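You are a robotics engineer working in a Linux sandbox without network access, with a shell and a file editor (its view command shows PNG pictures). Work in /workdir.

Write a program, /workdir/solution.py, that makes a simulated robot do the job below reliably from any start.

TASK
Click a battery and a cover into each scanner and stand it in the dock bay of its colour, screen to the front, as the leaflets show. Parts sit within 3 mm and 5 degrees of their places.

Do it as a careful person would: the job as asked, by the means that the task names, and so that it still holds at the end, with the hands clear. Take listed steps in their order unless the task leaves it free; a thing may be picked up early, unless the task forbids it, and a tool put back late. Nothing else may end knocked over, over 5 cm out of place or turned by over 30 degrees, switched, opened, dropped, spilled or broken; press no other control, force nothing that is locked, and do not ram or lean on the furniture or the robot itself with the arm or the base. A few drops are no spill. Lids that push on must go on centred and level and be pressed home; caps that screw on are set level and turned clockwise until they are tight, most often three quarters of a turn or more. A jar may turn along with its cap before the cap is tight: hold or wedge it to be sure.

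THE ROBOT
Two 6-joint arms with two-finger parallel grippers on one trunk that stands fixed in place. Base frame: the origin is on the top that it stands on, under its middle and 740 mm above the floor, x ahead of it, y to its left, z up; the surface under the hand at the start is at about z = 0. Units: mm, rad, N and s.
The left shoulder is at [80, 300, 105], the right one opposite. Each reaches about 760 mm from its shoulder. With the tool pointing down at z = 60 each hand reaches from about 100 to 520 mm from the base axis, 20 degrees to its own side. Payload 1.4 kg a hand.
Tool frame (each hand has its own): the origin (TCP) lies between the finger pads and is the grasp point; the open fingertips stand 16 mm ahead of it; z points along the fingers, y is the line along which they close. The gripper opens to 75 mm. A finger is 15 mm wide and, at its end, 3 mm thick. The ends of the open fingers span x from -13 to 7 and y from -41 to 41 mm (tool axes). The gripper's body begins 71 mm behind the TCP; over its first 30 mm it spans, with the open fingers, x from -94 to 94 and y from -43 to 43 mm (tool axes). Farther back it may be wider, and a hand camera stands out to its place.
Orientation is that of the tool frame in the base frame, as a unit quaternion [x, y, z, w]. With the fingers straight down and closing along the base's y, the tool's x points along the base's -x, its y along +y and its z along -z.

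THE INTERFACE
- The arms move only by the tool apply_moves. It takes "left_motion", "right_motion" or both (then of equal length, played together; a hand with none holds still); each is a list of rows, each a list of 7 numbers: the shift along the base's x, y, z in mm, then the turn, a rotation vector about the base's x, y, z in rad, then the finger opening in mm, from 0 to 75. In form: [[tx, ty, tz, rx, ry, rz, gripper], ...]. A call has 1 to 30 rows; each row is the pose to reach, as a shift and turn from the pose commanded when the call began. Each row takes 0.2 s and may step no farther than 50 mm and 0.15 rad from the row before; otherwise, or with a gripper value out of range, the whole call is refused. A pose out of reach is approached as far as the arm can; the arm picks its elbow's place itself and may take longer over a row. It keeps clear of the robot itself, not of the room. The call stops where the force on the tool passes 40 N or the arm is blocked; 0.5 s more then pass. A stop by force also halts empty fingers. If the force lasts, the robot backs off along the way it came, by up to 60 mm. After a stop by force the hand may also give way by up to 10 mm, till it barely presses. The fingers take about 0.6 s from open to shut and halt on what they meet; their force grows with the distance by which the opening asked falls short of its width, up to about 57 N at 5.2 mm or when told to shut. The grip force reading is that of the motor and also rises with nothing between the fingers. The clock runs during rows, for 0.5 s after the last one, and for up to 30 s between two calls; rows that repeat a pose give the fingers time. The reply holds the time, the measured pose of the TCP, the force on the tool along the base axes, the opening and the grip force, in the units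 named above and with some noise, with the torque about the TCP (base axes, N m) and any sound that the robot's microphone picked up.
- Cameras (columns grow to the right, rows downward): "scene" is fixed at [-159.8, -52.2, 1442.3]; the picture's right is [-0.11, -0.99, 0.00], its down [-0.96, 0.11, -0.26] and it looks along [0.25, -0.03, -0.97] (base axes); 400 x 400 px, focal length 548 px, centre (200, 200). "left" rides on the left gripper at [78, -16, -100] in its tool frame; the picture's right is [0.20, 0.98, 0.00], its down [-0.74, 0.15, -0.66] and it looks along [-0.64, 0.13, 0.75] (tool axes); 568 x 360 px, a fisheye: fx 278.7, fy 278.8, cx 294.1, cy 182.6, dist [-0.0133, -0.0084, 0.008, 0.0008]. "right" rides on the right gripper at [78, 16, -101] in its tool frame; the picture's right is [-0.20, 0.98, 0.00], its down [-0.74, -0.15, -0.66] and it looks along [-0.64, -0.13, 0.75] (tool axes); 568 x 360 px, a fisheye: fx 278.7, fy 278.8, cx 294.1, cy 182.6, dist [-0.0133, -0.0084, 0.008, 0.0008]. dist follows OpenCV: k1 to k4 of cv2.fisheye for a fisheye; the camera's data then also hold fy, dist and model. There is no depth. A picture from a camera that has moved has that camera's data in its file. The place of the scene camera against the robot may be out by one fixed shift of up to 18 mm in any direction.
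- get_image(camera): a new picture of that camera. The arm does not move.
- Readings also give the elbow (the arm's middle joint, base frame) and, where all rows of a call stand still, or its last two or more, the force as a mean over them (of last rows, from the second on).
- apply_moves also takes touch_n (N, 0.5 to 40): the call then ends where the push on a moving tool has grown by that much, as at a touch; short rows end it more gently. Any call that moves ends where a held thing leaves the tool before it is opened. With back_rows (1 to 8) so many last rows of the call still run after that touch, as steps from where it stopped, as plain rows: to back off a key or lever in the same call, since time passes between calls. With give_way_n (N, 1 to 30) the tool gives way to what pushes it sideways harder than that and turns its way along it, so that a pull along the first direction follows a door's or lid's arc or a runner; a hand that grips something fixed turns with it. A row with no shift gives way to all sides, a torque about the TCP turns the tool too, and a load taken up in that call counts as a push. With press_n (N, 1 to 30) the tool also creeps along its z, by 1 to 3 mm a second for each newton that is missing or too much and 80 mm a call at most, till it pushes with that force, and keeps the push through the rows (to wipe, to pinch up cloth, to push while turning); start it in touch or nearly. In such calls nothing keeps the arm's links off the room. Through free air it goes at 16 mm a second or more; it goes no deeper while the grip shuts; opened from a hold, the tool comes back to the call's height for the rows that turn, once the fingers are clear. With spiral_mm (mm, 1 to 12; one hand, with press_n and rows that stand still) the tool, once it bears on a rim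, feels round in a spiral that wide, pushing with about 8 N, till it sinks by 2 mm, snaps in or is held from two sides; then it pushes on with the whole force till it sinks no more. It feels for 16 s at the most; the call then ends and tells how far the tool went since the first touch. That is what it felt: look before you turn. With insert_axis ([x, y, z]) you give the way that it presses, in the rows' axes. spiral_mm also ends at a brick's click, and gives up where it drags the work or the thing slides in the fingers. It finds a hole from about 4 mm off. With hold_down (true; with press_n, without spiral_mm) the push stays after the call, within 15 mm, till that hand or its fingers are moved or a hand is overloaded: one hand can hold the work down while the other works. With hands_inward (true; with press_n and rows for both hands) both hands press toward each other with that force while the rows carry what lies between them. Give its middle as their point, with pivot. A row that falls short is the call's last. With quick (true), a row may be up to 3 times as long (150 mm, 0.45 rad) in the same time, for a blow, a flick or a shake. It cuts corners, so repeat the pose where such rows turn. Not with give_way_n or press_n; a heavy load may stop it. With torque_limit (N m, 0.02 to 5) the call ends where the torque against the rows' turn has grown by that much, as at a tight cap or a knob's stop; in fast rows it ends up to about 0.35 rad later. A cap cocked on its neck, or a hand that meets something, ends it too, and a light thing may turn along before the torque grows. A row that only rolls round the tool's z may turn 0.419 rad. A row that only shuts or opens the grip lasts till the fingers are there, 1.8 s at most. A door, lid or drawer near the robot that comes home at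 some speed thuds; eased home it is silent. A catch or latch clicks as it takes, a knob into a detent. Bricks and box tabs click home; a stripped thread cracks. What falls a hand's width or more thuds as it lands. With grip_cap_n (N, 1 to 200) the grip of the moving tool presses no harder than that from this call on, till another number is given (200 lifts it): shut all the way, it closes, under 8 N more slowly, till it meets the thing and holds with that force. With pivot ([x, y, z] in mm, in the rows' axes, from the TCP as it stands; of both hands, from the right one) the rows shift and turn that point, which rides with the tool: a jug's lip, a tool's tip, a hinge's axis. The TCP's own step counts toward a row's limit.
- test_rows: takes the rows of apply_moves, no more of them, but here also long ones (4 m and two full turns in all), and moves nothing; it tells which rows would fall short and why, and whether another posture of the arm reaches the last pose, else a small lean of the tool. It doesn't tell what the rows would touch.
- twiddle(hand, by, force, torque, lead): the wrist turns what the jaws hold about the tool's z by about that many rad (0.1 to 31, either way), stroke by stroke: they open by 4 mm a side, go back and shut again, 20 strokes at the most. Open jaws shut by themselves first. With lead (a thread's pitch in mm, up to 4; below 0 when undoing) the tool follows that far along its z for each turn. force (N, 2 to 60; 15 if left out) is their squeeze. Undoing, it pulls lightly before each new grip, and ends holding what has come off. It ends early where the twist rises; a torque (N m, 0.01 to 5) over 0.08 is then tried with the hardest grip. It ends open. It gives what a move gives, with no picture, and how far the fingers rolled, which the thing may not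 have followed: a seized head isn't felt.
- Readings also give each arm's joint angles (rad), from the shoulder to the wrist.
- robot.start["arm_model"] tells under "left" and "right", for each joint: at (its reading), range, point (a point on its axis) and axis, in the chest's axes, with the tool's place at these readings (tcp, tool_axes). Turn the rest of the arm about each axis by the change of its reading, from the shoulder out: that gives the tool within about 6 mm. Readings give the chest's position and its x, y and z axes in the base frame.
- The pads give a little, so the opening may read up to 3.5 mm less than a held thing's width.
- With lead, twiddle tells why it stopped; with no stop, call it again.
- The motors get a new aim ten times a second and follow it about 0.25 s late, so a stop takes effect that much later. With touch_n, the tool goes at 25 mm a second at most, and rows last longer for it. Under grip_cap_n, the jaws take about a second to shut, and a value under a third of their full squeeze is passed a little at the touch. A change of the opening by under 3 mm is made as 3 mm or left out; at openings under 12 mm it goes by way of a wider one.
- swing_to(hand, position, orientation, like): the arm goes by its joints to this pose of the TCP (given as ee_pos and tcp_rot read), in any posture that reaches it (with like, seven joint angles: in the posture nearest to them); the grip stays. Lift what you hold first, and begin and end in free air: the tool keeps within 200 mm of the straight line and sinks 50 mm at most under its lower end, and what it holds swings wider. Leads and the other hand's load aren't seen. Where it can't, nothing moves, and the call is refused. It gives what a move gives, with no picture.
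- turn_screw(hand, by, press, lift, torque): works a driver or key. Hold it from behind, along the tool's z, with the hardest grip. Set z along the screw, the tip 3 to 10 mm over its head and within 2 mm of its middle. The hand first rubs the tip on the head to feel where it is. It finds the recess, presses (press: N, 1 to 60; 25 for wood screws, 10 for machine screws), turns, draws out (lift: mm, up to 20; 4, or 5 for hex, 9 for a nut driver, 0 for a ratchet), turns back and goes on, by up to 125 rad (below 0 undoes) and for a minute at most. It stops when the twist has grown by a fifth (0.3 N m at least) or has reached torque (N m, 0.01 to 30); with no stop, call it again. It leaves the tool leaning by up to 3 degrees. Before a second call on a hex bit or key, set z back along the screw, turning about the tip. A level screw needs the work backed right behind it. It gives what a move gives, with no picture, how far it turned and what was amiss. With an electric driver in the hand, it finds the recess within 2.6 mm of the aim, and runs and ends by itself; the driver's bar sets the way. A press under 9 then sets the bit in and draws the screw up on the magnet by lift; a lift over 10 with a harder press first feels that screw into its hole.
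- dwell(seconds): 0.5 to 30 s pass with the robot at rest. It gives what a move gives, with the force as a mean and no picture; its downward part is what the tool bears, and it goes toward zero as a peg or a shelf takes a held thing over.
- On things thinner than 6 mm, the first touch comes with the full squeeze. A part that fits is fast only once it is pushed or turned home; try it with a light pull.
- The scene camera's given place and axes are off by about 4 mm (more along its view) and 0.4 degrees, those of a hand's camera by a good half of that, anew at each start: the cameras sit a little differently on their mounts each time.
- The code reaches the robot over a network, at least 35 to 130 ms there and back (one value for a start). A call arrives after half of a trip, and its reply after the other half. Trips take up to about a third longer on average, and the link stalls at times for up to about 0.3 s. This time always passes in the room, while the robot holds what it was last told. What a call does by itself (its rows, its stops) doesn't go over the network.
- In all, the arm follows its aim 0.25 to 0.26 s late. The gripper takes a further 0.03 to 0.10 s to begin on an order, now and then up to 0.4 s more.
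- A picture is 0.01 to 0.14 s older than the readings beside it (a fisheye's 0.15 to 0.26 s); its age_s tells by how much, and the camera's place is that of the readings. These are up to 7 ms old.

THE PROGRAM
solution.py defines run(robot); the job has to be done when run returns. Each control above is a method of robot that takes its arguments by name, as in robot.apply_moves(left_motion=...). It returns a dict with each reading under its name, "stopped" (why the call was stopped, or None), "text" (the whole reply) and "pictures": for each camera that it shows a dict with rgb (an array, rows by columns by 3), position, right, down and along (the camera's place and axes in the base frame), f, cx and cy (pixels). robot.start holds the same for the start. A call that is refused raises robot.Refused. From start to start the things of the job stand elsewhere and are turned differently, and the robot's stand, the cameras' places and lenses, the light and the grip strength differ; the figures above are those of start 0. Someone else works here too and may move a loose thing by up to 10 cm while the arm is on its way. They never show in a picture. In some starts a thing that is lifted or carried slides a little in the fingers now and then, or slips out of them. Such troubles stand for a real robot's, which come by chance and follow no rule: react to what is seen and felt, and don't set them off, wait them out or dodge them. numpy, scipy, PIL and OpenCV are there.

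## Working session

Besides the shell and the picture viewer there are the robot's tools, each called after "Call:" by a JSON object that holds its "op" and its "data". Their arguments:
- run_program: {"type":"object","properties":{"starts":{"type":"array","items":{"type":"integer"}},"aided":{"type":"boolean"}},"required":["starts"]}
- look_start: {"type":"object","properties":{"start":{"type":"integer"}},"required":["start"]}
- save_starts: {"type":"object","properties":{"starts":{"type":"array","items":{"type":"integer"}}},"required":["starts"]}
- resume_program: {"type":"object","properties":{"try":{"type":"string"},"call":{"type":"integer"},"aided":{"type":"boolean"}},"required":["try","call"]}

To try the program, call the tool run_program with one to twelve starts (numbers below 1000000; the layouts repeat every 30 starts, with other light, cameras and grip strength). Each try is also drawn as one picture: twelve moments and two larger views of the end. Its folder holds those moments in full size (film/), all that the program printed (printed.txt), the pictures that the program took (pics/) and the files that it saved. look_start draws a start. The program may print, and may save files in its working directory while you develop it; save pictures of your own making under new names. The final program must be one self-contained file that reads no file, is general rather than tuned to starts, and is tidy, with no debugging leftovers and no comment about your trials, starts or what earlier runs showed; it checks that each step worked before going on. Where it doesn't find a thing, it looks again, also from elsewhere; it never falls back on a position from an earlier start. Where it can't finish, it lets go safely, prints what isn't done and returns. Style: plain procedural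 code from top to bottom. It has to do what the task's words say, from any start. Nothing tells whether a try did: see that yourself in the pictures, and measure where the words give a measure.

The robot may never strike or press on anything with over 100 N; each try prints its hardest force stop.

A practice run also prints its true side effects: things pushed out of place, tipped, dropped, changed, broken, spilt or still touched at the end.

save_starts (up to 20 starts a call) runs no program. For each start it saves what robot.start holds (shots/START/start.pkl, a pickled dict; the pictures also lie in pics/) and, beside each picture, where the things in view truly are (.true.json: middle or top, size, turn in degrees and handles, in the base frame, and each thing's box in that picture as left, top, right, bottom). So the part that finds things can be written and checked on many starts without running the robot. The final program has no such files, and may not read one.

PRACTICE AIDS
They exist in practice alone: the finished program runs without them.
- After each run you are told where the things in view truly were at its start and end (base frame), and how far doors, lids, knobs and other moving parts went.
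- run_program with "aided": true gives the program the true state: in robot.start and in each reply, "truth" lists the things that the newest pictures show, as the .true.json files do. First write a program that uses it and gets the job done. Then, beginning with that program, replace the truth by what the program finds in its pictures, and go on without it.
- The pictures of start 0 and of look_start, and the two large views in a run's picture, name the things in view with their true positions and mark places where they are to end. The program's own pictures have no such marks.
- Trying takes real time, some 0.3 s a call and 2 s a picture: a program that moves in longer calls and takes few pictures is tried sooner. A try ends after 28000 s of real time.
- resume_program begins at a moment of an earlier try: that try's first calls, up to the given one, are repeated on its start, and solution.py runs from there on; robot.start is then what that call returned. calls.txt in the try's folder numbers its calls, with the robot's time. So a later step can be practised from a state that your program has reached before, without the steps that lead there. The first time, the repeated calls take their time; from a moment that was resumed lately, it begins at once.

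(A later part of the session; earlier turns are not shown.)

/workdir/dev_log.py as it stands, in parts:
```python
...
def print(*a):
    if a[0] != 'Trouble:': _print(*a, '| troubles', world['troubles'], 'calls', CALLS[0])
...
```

View /workdir/tmp/b.png

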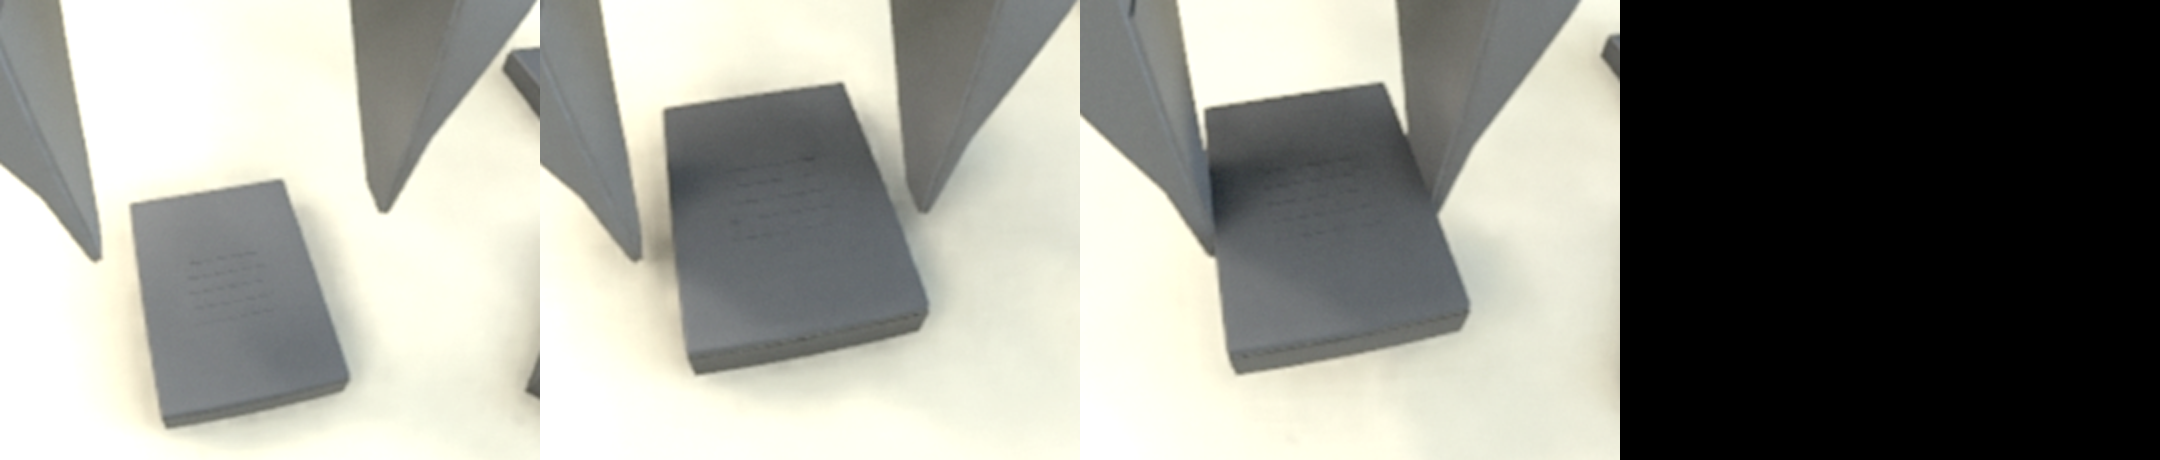

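Call:
{"op": "run_program", "data": {"starts": [212,213,214,215,216,217,218,219,220,221,222,223]}}

```text
start 212: the program ran to its end; ended at 965 s after 813 calls; force stops 0; side effects: none; picture: runs/043_start212/film.png
truly, at the start (base frame, mm): parcel scanner middle [261.0, -62.0, 14.0], turned -86.0 degrees; parcel scanner middle [322.0, -273.0, 14.0], turned -96.0 degrees; parcel scanner middle [274.0, 42.0, 14.0], turned -82.0 degrees; parcel scanner middle [318.0, -186.0, 14.0], turned -90.0 degrees; scanner battery middle [228.0, 131.0, 9.0], turned -49.0 degrees; battery cover middle [161.0, -327.0, 7.0], turned -95.0 degrees; scanner battery middle [183.0, 226.0, 9.0], turned -116.0 degrees; battery cover middle [151.0, -419.0, 7.0], turned -121.0 degrees; scanner battery middle [455.0, 185.0, 9.0], turned -86.0 degrees; battery cover middle [266.0, -356.0, 7.0], turned -80.0 degrees; scanner battery middle [445.0, 247.0, 9.0], turned -110.0 degrees; battery cover middle [348.0, -465.0, 7.0], turned -31.0 degrees; leaflet middle [604.0, -347.0, 133.0], turned -90.0 degrees; leaflet middle [603.0, 118.0, 133.0], turned -89.0 degrees; trial parcel middle [803.0, 356.0, 88.0], turned 97.0 degrees; trial parcel middle [805.0, 358.0, 120.0], turned 81.0 degrees
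truly, at the end (base frame, mm): parcel scanner middle [460.0, 18.0, 87.0], turned 90.0 degrees; parcel scanner middle [461.0, -68.0, 87.0], turned 90.0 degrees; parcel scanner middle [460.0, -155.0, 87.0], turned 90.0 degrees; parcel scanner middle [462.0, -242.0, 87.0], turned 90.0 degrees; battery cover middle [473.0, -242.0, 87.0], turned -90.0 degrees; battery cover middle [471.0, -155.0, 87.0], turned 90.0 degrees; battery cover middle [472.0, -68.0, 87.0], turned 90.0 degrees; battery cover middle [471.0, 18.0, 87.0], turned -90.0 degrees; leaflet middle [604.0, -347.0, 133.0], turned -90.0 degrees; leaflet middle [603.0, 118.0, 133.0], turned -89.0 degrees
All four scanners stand in their bays.

start 213: the program ran to its end; ended at 846 s after 706 calls; force stops 1, the hardest at 40 N; side effects: none; picture: runs/043_start213/film.png
truly, at the start (base frame, mm): parcel scanner middle [321.0, -24.0, 14.0], turned -95.0 degrees; parcel scanner middle [268.0, -198.0, 14.0], turned -89.0 degrees; parcel scanner middle [310.0, 91.0, 14.0], turned -82.0 degrees; parcel scanner middle [313.0, -111.0, 14.0], turned -93.0 degrees; scanner battery middle [159.0, 49.0, 9.0], turned 107.0 degrees; battery cover middle [223.0, -291.0, 7.0], turned -72.0 degrees; scanner battery middle [175.0, 237.0, 9.0], turned -96.0 degrees; battery cover middle [352.0, -488.0, 7.0], turned -88.0 degrees; scanner battery middle [280.0, 173.0, 9.0], turned -87.0 degrees; battery cover middle [381.0, -309.0, 7.0], turned -108.0 degrees; scanner battery middle [290.0, 272.0, 9.0], turned -166.0 degrees; battery cover middle [280.0, -400.0, 7.0], turned 179.0 degrees; leaflet middle [607.0, -288.0, 133.0], turned -91.0 degrees; leaflet middle [597.0, 194.0, 133.0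], turned -87.0 degrees; trial parcel middle [795.0, 248.0, 25.0], turned 98.0 degrees; trial parcel middle [803.0, 406.0, 88.0], turned 97.0 degrees
truly, at the end (base frame, mm): parcel scanner middle [461.0, 68.0, 87.0], turned 90.0 degrees; parcel scanner middle [461.0, -18.0, 87.0], turned 90.0 degrees; parcel scanner middle [463.0, -105.0, 87.0], turned 90.0 degrees; parcel scanner middle [461.0, -193.0, 87.0], turned 90.0 degrees; battery cover middle [472.0, -193.0, 87.0], turned 90.0 degrees; battery cover middle [474.0, -105.0, 87.0], turned 90.0 degrees; battery cover middle [472.0, -18.0, 87.0], turned 90.0 degrees; battery cover middle [472.0, 68.0, 87.0], turned -90.0 degrees; leaflet middle [607.0, -288.0, 133.0], turned -91.0 degrees; leaflet middle [597.0, 194.0, 133.0], turned -87.0 degrees
All four scanners stand in their bays.

start 214: the program ran to its end; ended at 989 s after 794 calls; force stops 0; side effects: none; picture: runs/043_start214/film.png
truly, at the start (base frame, mm): parcel scanner middle [251.0, -133.0, 14.0], turned -88.0 degrees; parcel scanner middle [320.0, -329.0, 14.0], turned -86.0 degrees; parcel scanner middle [241.0, -43.0, 14.0], turned -90.0 degrees; parcel scanner middle [309.0, -209.0, 14.0], turned -88.0 degrees; scanner battery middle [254.0, 79.0, 9.0], turned 178.0 degrees; battery cover middle [181.0, -360.0, 7.0], turned -84.0 degrees; scanner battery middle [125.0, 104.0, 9.0], turned -160.0 degrees; battery cover middle [223.0, -513.0, 7.0], turned 90.0 degrees; scanner battery middle [323.0, 26.0, 9.0], turned -83.0 degrees; battery cover middle [375.0, -414.0, 7.0], turned -88.0 degrees; scanner battery middle [440.0, 182.0, 9.0], turned -107.0 degrees; battery cover middle [372.0, -499.0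, 7.0], turned -76.0 degrees; leaflet middle [603.0, -368.0, 133.0], turned -93.0 degrees; leaflet middle [598.0, 94.0, 133.0], turned -87.0 degrees; trial parcel middle [805.0, 308.0, 120.0], turned 81.0 degrees; trial parcel middle [805.0, 308.0, 35.0], turned 86.0 degrees
truly, at the end (base frame, mm): parcel scanner middle [461.0, -31.0, 87.0], turned 90.0 degrees; parcel scanner middle [460.0, -119.0, 87.0], turned 90.0 degrees; parcel scanner middle [460.0, -206.0, 87.0], turned 90.0 degrees; parcel scanner middle [460.0, -293.0, 87.0], turned 90.0 degrees; battery cover middle [471.0, -293.0, 87.0], turned -90.0 degrees; battery cover middle [472.0, -31.0, 87.0], turned 90.0 degrees; battery cover middle [471.0, -206.0, 87.0], turned 90.0 degrees; battery cover middle [471.0, -119.0, 87.0], turned -90.0 degrees; leaflet middle [603.0, -368.0, 133.0], turned -93.0 degrees; leaflet middle [598.0, 94.0, 133.0], turned -87.0 degrees
Trouble: the cover cannot be taken as planned
All four scanners stand in their bays.

start 215: the program ran to its end; ended at 889 s after 742 calls; force stops 0; side effects: none; picture: runs/043_start215/film.png
truly, at the start (base frame, mm): parcel scanner middle [320.0, -12.0, 14.0], turned -97.0 degrees; parcel scanner middle [290.0, -205.0, 14.0], turned -87.0 degrees; parcel scanner middle [320.0, 96.0, 14.0], turned 98.0 degrees; parcel scanner middle [327.0, -120.0, 14.0], turned -85.0 degrees; scanner battery middle [189.0, 160.0, 9.0], turned -84.0 degrees; battery cover middle [197.0, -291.0, 7.0], turned -90.0 degrees; scanner battery middle [244.0, 273.0, 9.0], turned -88.0 degrees; battery cover middle [247.0, -431.0, 7.0], turned -72.0 degrees; scanner battery middle [278.0, 195.0, 9.0], turned -90.0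 degrees; battery cover middle [324.0, -309.0, 7.0], turned -95.0 degrees; scanner battery middle [370.0, 238.0, 9.0], turned 155.0 degrees; battery cover middle [363.0, -399.0, 7.0], turned -78.0 degrees; leaflet middle [612.0, -325.0, 133.0], turned -90.0 degrees; leaflet middle [604.0, 173.0, 133.0], turned -90.0 degrees; trial parcel middle [795.0, -402.0, 23.0], turned 83.0 degrees
truly, at the end (base frame, mm): parcel scanner middle [460.0, 68.0, 87.0], turned 89.0 degrees; parcel scanner middle [460.0, -18.0, 87.0], turned 90.0 degrees; parcel scanner middle [460.0, -105.0, 87.0], turned 90.0 degrees; parcel scanner middle [460.0, -193.0, 87.0], turned 90.0 degrees; battery cover middle [471.0, -193.0, 87.0], turned 90.0 degrees; battery cover middle [471.0, -105.0, 87.0], turned 90.0 degrees; battery cover middle [471.0, 68.0, 87.0], turned 89.0 degrees; battery cover middle [471.0, -18.0, 87.0], turned 90.0 degrees; leaflet middle [612.0, -325.0, 133.0], turned -90.0 degrees; leaflet middle [604.0, 173.0, 133.0], turned -90.0 degrees
Trouble: the move was stopped: the scanner slipped out of the fingers
Trouble: the move was stopped: the scanner slipped out of the fingers
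All four scanners stand in their bays.

start 216: the program ran to its end; ended at 1105 s after 959 calls; force stops 0; side effects: none; picture: runs/043_start216/film.png
truly, at the start (base frame, mm): parcel scanner middle [304.0, 17.0, 14.0], turned -88.0 degrees; parcel scanner middle [275.0, -137.0, 14.0], turned -91.0 degrees; parcel scanner middle [286.0, 116.0, 14.0], turned -111.0 degrees; parcel scanner middle [281.0, -59.0, 14.0], turned -89.0 degrees; scanner battery middle [277.0, 229.0, 9.0], turned -122.0 degrees; battery cover middle [134.0, -189.0, 7.0], turned -70.0 degrees; scanner battery middle [411.0, 387.0, 9.0], turned -9.0 degrees; battery cover middle [238.0, -359.0, 7.0], turned -76.0 degrees; scanner battery middle [443.0, 305.0, 9.0], turned -113.0 degrees; battery cover middle [335.0, -256.0, 7.0], turned -93.0 degrees; scanner battery middle [376.0, 220.0, 9.0], turned -77.0 degrees; battery cover middle [431.0, -281.0, 7.0], turned -72.0 degrees; leaflet middle [600.0, 232.0, 133.0], turned -88.0 degrees; leaflet middle [604.0, -247.0, 133.0], turned -90.0 degrees; trial parcel middle [795.0, 298.0, 25.0], turned 98.0 degrees; trial parcel middle [795.0, -352.0, 23.0], turned 83.0 degrees
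truly, at the end (base frame, mm): parcel scanner middle [460.0, 118.0, 87.0], turned 90.0 degrees; parcel scanner middle [460.0, 31.0, 87.0], turned 90.0 degrees; parcel scanner middle [460.0, -56.0, 87.0], turned 90.0 degrees; parcel scanner middle [462.0, -142.0, 87.0], turned 90.0 degrees; battery cover middle [471.0, -56.0, 87.0], turned 90.0 degrees; battery cover middle [472.0, 118.0, 87.0], turned 90.0 degrees; battery cover middle [471.0, 31.0, 87.0], turned 90.0 degrees; battery cover middle [473.0, -142.0, 87.0], turned -90.0 degrees; leaflet middle [600.0, 232.0, 133.0], turned -88.0 degrees; leaflet middle [604.0, -247.0, 133.0], turned -90.0 degrees
Trouble: the move was stopped: the battery slipped out of the fingers
Trouble: the cover does not go into its seat
Trouble: no clear way for the right hand
Trouble: the move was stopped: the scanner slipped out of the fingers
All four scanners stand in their bays.

start 217: the program ran to its end; ended at 857 s after 717 calls; force stops 0; side effects: none; picture: runs/043_start217/film.png
truly, at the start (base frame, mm): parcel scanner middle [269.0, -10.0, 14.0], turned -81.0 degrees; parcel scanner middle [318.0, -208.0, 14.0], turned -83.0 degrees; parcel scanner middle [274.0, 107.0, 14.0], turned -100.0 degrees; parcel scanner middle [294.0, -109.0, 14.0], turned -84.0 degrees; scanner battery middle [245.0, 188.0, 9.0], turned -87.0 degrees; battery cover middle [216.0, -305.0, 7.0], turned -120.0 degrees; scanner battery middle [162.0, 213.0, 9.0], turned 166.0 degrees; battery cover middle [229.0, -436.0, 7.0], turned -68.0 degrees; scanner battery middle [446.0, 252.0, 9.0], turned 86.0 degrees; battery cover middle [371.0, -323.0, 7.0], turned -108.0 degrees; scanner battery middle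 [349.0, 304.0, 9.0], turned -67.0 degrees; battery cover middle [391.0, -450.0, 7.0], turned -84.0 degrees; leaflet middle [604.0, -297.0, 133.0], turned -90.0 degrees; leaflet middle [612.0, 187.0, 133.0], turned -91.0 degrees; trial parcel middle [795.0, 248.0, 25.0], turned 98.0 degrees; trial parcel middle [795.0, -402.0, 23.0], turned 83.0 degrees
truly, at the end (base frame, mm): parcel scanner middle [463.0, 68.0, 87.0], turned 90.0 degrees; parcel scanner middle [460.0, -18.0, 87.0], turned 90.0 degrees; parcel scanner middle [460.0, -105.0, 87.0], turned 90.0 degrees; parcel scanner middle [460.0, -193.0, 87.0], turned 91.0 degrees; battery cover middle [471.0, -18.0, 87.0], turned 90.0 degrees; battery cover middle [474.0, 68.0, 87.0], turned -90.0 degrees; battery cover middle [471.0, -105.0, 87.0], turned 90.0 degrees; battery cover middle [471.0, -193.0, 87.0], turned 91.0 degrees; leaflet middle [604.0, -297.0, 133.0], turned -90.0 degrees; leaflet middle [612.0, 187.0, 133.0], turned -91.0 degrees
All four scanners stand in their bays.

start 218: the program ran to its end; ended at 963 s after 829 calls; force stops 0; side effects: none; picture: runs/043_start218/film.png
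truly, at the start (base frame, mm): parcel scanner middle [316.0, 185.0, 14.0], turned -78.0 degrees; parcel scanner middle [281.0, -21.0, 14.0], turned -92.0 degrees; parcel scanner middle [270.0, 300.0, 14.0], turned -76.0 degrees; parcel scanner middle [245.0, 67.0, 14.0], turned -90.0 degrees; scanner battery middle [267.0, 392.0, 9.0], turned -133.0 degrees; battery cover middle [108.0, 24.0, 7.0], turned -92.0 degrees; scanner battery middle [201.0, 481.0, 9.0], turned -97.0 degrees; battery cover middle [228.0, -174.0, 7.0], turned -80.0 degrees; scanner battery middle [433.0, 374.0, 9.0], turned -81.0 degrees; battery cover middle [335.0, -102.0, 7.0], turned -94.0 degrees; scanner battery middle [309.0, 482.0, 9.0], turned 98.0 degrees; battery cover middle [441.0, -144.0, 7.0], turned -120.0 degrees; leaflet middle [610.0, 390.0, 133.0], turned -91.0 degrees; leaflet middle [614.0, -102.0, 133.0], turned -90.0 degrees; trial parcel middle [805.0, -367.0, 80.0], turned 84.0 degrees; trial parcel middle [805.0, -362.0, 30.0], turned 95.0 degrees
truly, at the end (base frame, mm): parcel scanner middle [460.0, 268.0, 87.0], turned 90.0 degrees; parcel scanner middle [460.0, 181.0, 87.0], turned 90.0 degrees; parcel scanner middle [461.0, 94.0, 87.0], turned 90.0 degrees; parcel scanner middle [461.0, 7.0, 87.0], turned 90.0 degrees; battery cover middle [472.0, 94.0, 87.0], turned 90.0 degrees; battery cover middle [471.0, 181.0, 87.0], turned 90.0 degrees; battery cover middle [471.0, 268.0, 87.0], turned 90.0 degrees; battery cover middle [472.0, 7.0, 87.0], turned -90.0 degrees; leaflet middle [610.0, 390.0, 133.0], turned -91.0 degrees; leaflet middle [614.0, -102.0, 133.0], turned -90.0 degrees
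Trouble: the move was stopped: the scanner slipped out of the fingers
Trouble: no clear way for the left hand
Trouble: the move was stopped: the scanner slipped out of the fingers
All four scanners stand in their bays.

start 219: the program ran to its end; ended at 970 s after 763 calls; force stops 0; side effects: none; picture: runs/043_start219/film.png
truly, at the start (base frame, mm): parcel scanner middle [247.0, 176.0, 14.0], turned -91.0 degrees; parcel scanner middle [294.0, -16.0, 14.0], turned -100.0 degrees; parcel scanner middle [237.0, 283.0, 14.0], turned -88.0 degrees; parcel scanner middle [300.0, 96.0, 14.0], turned -93.0 degrees; scanner battery middle [237.0, 365.0, 9.0], turned -54.0 degrees; battery cover middle [141.0, -14.0, 7.0], turned 2.0 degrees; scanner battery middle [174.0, 463.0, 9.0], turned -125.0 degrees; battery cover middle [159.0, -139.0, 7.0], turned -55.0 degrees; scanner battery middle [435.0, 396.0, 9.0], turned -109.0 degrees; battery cover middle [392.0, -108.0, 7.0], turned -102.0 degrees; scanner battery middle [316.0, 451.0, 9.0], turned -81.0 degrees; battery cover middle [267.0, -117.0, 7.0], turned -61.0 degrees; leaflet middle [610.0, 346.0, 133.0], turned -90.0 degrees; leaflet middle [614.0, -90.0, 133.0], turned -90.0 degrees; trial parcel middle [805.0, -367.0, 80.0], turned 84.0 degrees; trial parcel middle [795.0, -202.0, 23.0], turned 83.0 degrees
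truly, at the end (base frame, mm): parcel scanner middle [461.0, 269.0, 87.0], turned 90.0 degrees; parcel scanner middle [460.0, 181.0, 87.0], turned 90.0 degrees; parcel scanner middle [460.0, 94.0, 87.0], turned 90.0 degrees; parcel scanner middle [462.0, 7.0, 87.0], turned 90.0 degrees; battery cover middle [471.0, 94.0, 87.0], turned 90.0 degrees; battery cover middle [472.0, 181.0, 87.0], turned -90.0 degrees; battery cover middle [473.0, 7.0, 87.0], turned 90.0 degrees; battery cover middle [472.0, 269.0, 87.0], turned -90.0 degrees; leaflet middle [610.0, 346.0, 133.0], turned -90.0 degrees; leaflet middle [614.0, -90.0, 133.0], turned -90.0 degrees
Trouble: the scanner has moved
All four scanners stand in their bays.

start 220: the program ran to its end; ended at 1164 s after 926 calls; force stops 0; side effects: none; picture: runs/043_start220/film.png
truly, at the start (base frame, mm): parcel scanner middle [303.0, -129.0, 14.0], turned -95.0 degrees; parcel scanner middle [266.0, -289.0, 14.0], turned -90.0 degrees; parcel scanner middle [297.0, -43.0, 14.0], turned 93.0 degrees; parcel scanner middle [295.0, -210.0, 14.0], turned -88.0 degrees; scanner battery middle [284.0, 59.0, 9.0], turned -25.0 degrees; battery cover middle [227.0, -371.0, 7.0], turned -72.0 degrees; scanner battery middle [217.0, 156.0, 9.0], turned -121.0 degrees; battery cover middle [169.0, -453.0, 7.0], turned -90.0 degrees; scanner battery middle [442.0, 113.0, 9.0], turned -157.0 degrees; battery cover middle [377.0, -402.0, 7.0], turned -77.0 degrees; scanner battery middle [318.0, 204.0, 9.0], turned -73.0 degrees; battery cover middle [418.0, -529.0, 7.0], turned 108.0 degrees; leaflet middle [604.0, -397.0, 133.0], turned -90.0 degrees; leaflet middle [604.0, 73.0, 133.0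], turned -90.0 degrees; trial parcel middle [803.0, 306.0, 88.0], turned 97.0 degrees; trial parcel middle [805.0, 308.0, 120.0], turned 81.0 degrees
truly, at the end (base frame, mm): parcel scanner middle [461.0, -31.0, 87.0], turned 90.0 degrees; parcel scanner middle [461.0, -118.0, 87.0], turned 90.0 degrees; parcel scanner middle [460.0, -205.0, 87.0], turned 90.0 degrees; parcel scanner middle [461.0, -292.0, 87.0], turned 90.0 degrees; battery cover middle [472.0, -205.0, 87.0], turned 90.0 degrees; battery cover middle [472.0, -31.0, 87.0], turned 90.0 degrees; battery cover middle [472.0, -118.0, 87.0], turned -90.0 degrees; battery cover middle [472.0, -292.0, 87.0], turned -90.0 degrees; leaflet middle [604.0, -397.0, 133.0], turned -90.0 degrees; leaflet middle [604.0, 73.0, 133.0], turned -90.0 degrees
Trouble: the right arm is held up
Trouble: the scanner is not where it was
Trouble: the scanner is not where it was
Trouble: the move was stopped: the scanner slipped out of the fingers
Trouble: the move was stopped: the scanner slipped out of the fingers
Trouble: the move was stopped: the scanner slipped out of the fingers
All four scanners stand in their bays.

start 221: the program ran to its end; ended at 875 s after 716 calls; force stops 0; side effects: none; picture: runs/043_start221/film.png
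truly, at the start (base frame, mm): parcel scanner middle [287.0, 89.0, 14.0], turned -95.0 degrees; parcel scanner middle [253.0, -98.0, 14.0], turned -86.0 degrees; parcel scanner middle [253.0, 203.0, 14.0], turned -108.0 degrees; parcel scanner middle [283.0, 0.0, 14.0], turned -84.0 degrees; scanner battery middle [262.0, 303.0, 9.0], turned -78.0 degrees; battery cover middle [243.0, -190.0, 7.0], turned -81.0 degrees; scanner battery middle [255.0, 398.0, 9.0], turned -80.0 degrees; battery cover middle [256.0, -300.0, 7.0], turned -86.0 degrees; scanner battery middle [407.0, 273.0, 9.0], turned -85.0 degrees; battery cover middle [347.0, -205.0, 7.0], turned -55.0 degrees; scanner battery middle [422.0, 436.0, 9.0], turned -159.0 degrees; battery cover middle [371.0, -355.0, 7.0], turned 162.0 degrees; leaflet middle [602.0, 277.0, 133.0], turned -88.0 degrees; leaflet middle [605.0, -185.0, 133.0], turned -92.0 degrees; trial parcel middle [795.0, -302.0, 23.0], turned 83.0 degrees; trial parcel middle [795.0, 348.0, 25.0], turned 98.0 degrees
truly, at the end (base frame, mm): parcel scanner middle [460.0, 168.0, 87.0], turned 90.0 degrees; parcel scanner middle [460.0, 81.0, 87.0], turned 90.0 degrees; parcel scanner middle [460.0, -5.0, 87.0], turned 90.0 degrees; parcel scanner middle [460.0, -92.0, 87.0], turned 90.0 degrees; battery cover middle [471.0, -92.0, 87.0], turned 90.0 degrees; battery cover middle [472.0, -5.0, 87.0], turned 90.0 degrees; battery cover middle [472.0, 81.0, 87.0], turned 90.0 degrees; battery cover middle [471.0, 168.0, 87.0], turned 90.0 degrees; leaflet middle [602.0, 277.0, 133.0], turned -88.0 degrees; leaflet middle [605.0, -185.0, 133.0], turned -92.0 degrees
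Trouble: the battery is not where it was
All four scanners stand in their bays.

start 222: the program ran to its end; ended at 892 s after 761 calls; force stops 0; side effects: none; picture: runs/043_start222/film.png
truly, at the start (base frame, mm): parcel scanner middle [240.0, 174.0, 14.0], turned -89.0 degrees; parcel scanner middle [312.0, -24.0, 14.0], turned -85.0 degrees; parcel scanner middle [291.0, 267.0, 14.0], turned 91.0 degrees; parcel scanner middle [253.0, 74.0, 14.0], turned -81.0 degrees; scanner battery middle [199.0, 409.0, 9.0], turned -90.0 degrees; battery cover middle [141.0, -25.0, 7.0], turned -114.0 degrees; scanner battery middle [195.0, 493.0, 9.0], turned -85.0 degrees; battery cover middle [209.0, -194.0, 7.0], turned -85.0 degrees; scanner battery middle [243.0, 343.0, 9.0], turned -87.0 degrees; battery cover middle [330.0, -110.0, 7.0], turned -103.0 degrees; scanner battery middle [308.0, 478.0, 9.0], turned -57.0 degrees; battery cover middle [364.0, -232.0, 7.0], turned -84.0 degrees; leaflet middle [604.0, 373.0, 133.0], turned -90.0 degrees; leaflet middle [604.0, -97.0, 133.0], turned -90.0 degrees; trial parcel middle [795.0, -202.0, 23.0], turned 83.0 degrees; trial parcel middle [805.0, -362.0, 30.0], turned 95.0 degrees
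truly, at the end (base frame, mm): parcel scanner middle [460.0, 269.0, 87.0], turned 90.0 degrees; parcel scanner middle [461.0, 181.0, 87.0], turned 91.0 degrees; parcel scanner middle [460.0, 94.0, 87.0], turned 91.0 degrees; parcel scanner middle [460.0, 7.0, 87.0], turned 90.0 degrees; battery cover middle [472.0, 7.0, 87.0], turned 90.0 degrees; battery cover middle [471.0, 94.0, 87.0], turned 91.0 degrees; battery cover middle [472.0, 181.0, 87.0], turned 91.0 degrees; battery cover middle [471.0, 269.0, 87.0], turned 90.0 degrees; leaflet middle [604.0, 373.0, 133.0], turned -90.0 degrees; leaflet middle [604.0, -97.0, 133.0], turned -90.0 degrees
All four scanners stand in their bays.

start 223: the program ran to its end; ended at 883 s after 742 calls; force stops 0; side effects: none; picture: runs/043_start223/film.png
truly, at the start (base frame, mm): parcel scanner middle [321.0, -26.0, 14.0], turned -97.0 degrees; parcel scanner middle [250.0, -201.0, 14.0], turned -98.0 degrees; parcel scanner middle [235.0, 74.0, 14.0], turned -103.0 degrees; parcel scanner middle [325.0, -114.0, 14.0], turned -91.0 degrees; scanner battery middle [253.0, 171.0, 9.0], turned -71.0 degrees; battery cover middle [237.0, -296.0, 7.0], turned -78.0 degrees; scanner battery middle [161.0, 177.0, 9.0], turned -66.0 degrees; battery cover middle [373.0, -496.0, 7.0], turned -91.0 degrees; scanner battery middle [445.0, 236.0, 9.0], turned -119.0 degrees; battery cover middle [357.0, -300.0, 7.0], turned -60.0 degrees; scanner battery middle [340.0, 220.0, 9.0], turned -114.0 degrees; battery cover middle [386.0, -401.0, 7.0], turned -71.0 degrees; leaflet middle [608.0, -301.0, 133.0], turned -91.0 degrees; leaflet middle [606.0, 197.0, 133.0], turned -90.0 degrees; trial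 parcel middle [795.0, 248.0, 25.0], turned 98.0 degrees; trial parcel middle [795.0, -402.0, 23.0], turned 83.0 degrees
truly, at the end (base frame, mm): parcel scanner middle [461.0, 68.0, 87.0], turned 90.0 degrees; parcel scanner middle [460.0, -18.0, 87.0], turned 90.0 degrees; parcel scanner middle [460.0, -106.0, 87.0], turned 91.0 degrees; parcel scanner middle [461.0, -193.0, 87.0], turned 90.0 degrees; battery cover middle [472.0, -193.0, 87.0], turned 90.0 degrees; battery cover middle [471.0, -105.0, 87.0], turned 91.0 degrees; battery cover middle [472.0, 68.0, 87.0], turned 90.0 degrees; battery cover middle [471.0, -18.0, 87.0], turned 90.0 degrees; leaflet middle [608.0, -301.0, 133.0], turned -91.0 degrees; leaflet middle [606.0, 197.0, 133.0], turned -90.0 degrees
Trouble: the battery is not where it was
Trouble: the move was stopped: the battery slipped out of the fingers
Trouble: the move was stopped: the scanner slipped out of the fingers
All four scanners stand in their bays.
```

```bash
cd /workdir; cmp solution.py tmp/solution_042.py && cat src/*.py | cmp - solution.py && echo "solution.py is the tested final build"; for s in 213 216 220; do echo == $s; cat runs/043_start$s/printed.txt; awk '{ $1="";$2="";$3="";$4=""; if (length($0)>4) print NR": "$0 }' runs/043_start$s/calls.txt | cut -c1-160 | head -12; done; sed -n 100,104p runs/043_start220/calls.txt
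```

```text
solution.py is the tested final build
== 213
All four scanners stand in their bays.
== 216
Trouble: the move was stopped: the battery slipped out of the fingers
Trouble: the cover does not go into its seat
Trouble: no clear way for the right hand
Trouble: the move was stopped: the scanner slipped out of the fingers
All four scanners stand in their bays.
== 220
Trouble: the right arm is held up
Trouble: the scanner is not where it was
Trouble: the scanner is not where it was
Trouble: the move was stopped: the scanner slipped out of the fingers
Trouble: the move was stopped: the scanner slipped out of the fingers
Trouble: the move was stopped: the scanner slipped out of the fingers
All four scanners stand in their bays.
100 132.2 s get_image
101 133.9 s apply_moves
102 134.0 s get_image
103 135.7 s apply_moves
104 135.8 s get_image
```

View /workdir/runs/043_start220/film.png

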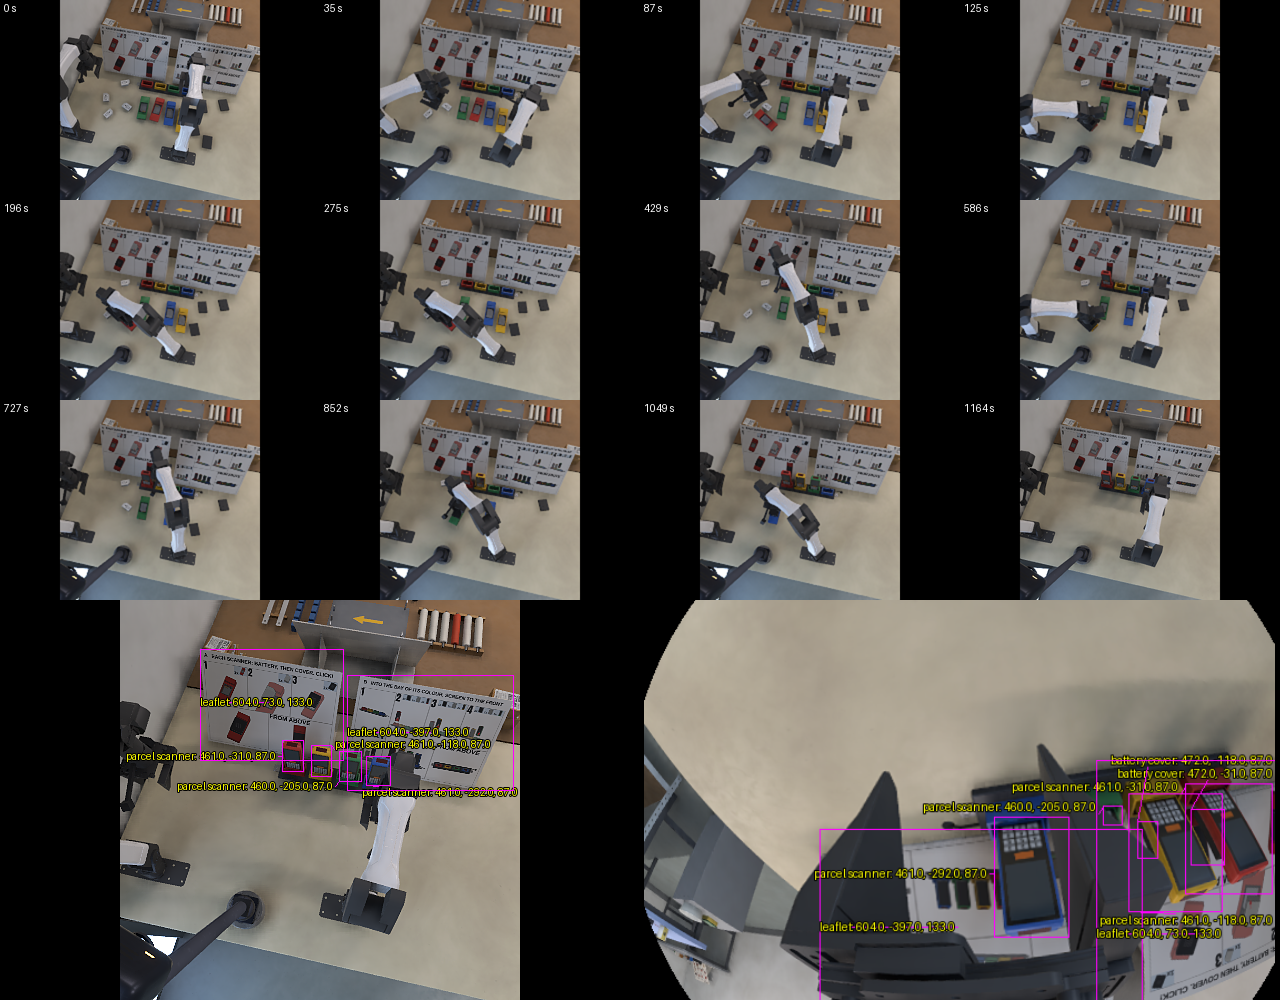

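```bash
cd /workdir && python3 - <<'EOF'
import cv2,glob,numpy as np,os
run='runs/043_start220'
T={int(l.split()[0]):float(l.split()[1]) for l in open(run+'/calls.txt')}
fs=sorted((int(os.path.basename(f).split('_')[0]),f) for f in glob.glob(run+'/pics/*_right.png'))
fs=[(c,f) for c,f in fs if c and 168<T.get(c,0)<300]
print([(c,T[c]) for c,f in fs])
pick=[fs[int(i)] for i in np.linspace(0,len(fs)-1,16).round()]
ims=[]
for c,f in pick:
    im=np.ascontiguousarray(cv2.resize(cv2.imread(f)[::-1,::-1],None,fx=.75,fy=.75,interpolation=cv2.INTER_AREA)); cv2.putText(im,'%d %.0fs'%(c,T[c]),(4,16),0,.55,(0,255,255),2); ims.append(im)
cv2.imwrite('tmp/b.png',np.vstack([np.hstack(ims[i:i+4]) for i in range(0,16,4)]))
EOF
```

```text
[(152, 196.4), (154, 199.0), (156, 201.1), (159, 202.4), (162, 207.3), (170, 217.8), (172, 219.1), (185, 240.8), (187, 245.1), (194, 259.7), (197, 262.4), (199, 263.7), (202, 265.6), (216, 283.3), (223, 288.9), (229, 295.8), (230, 297.8)]
```

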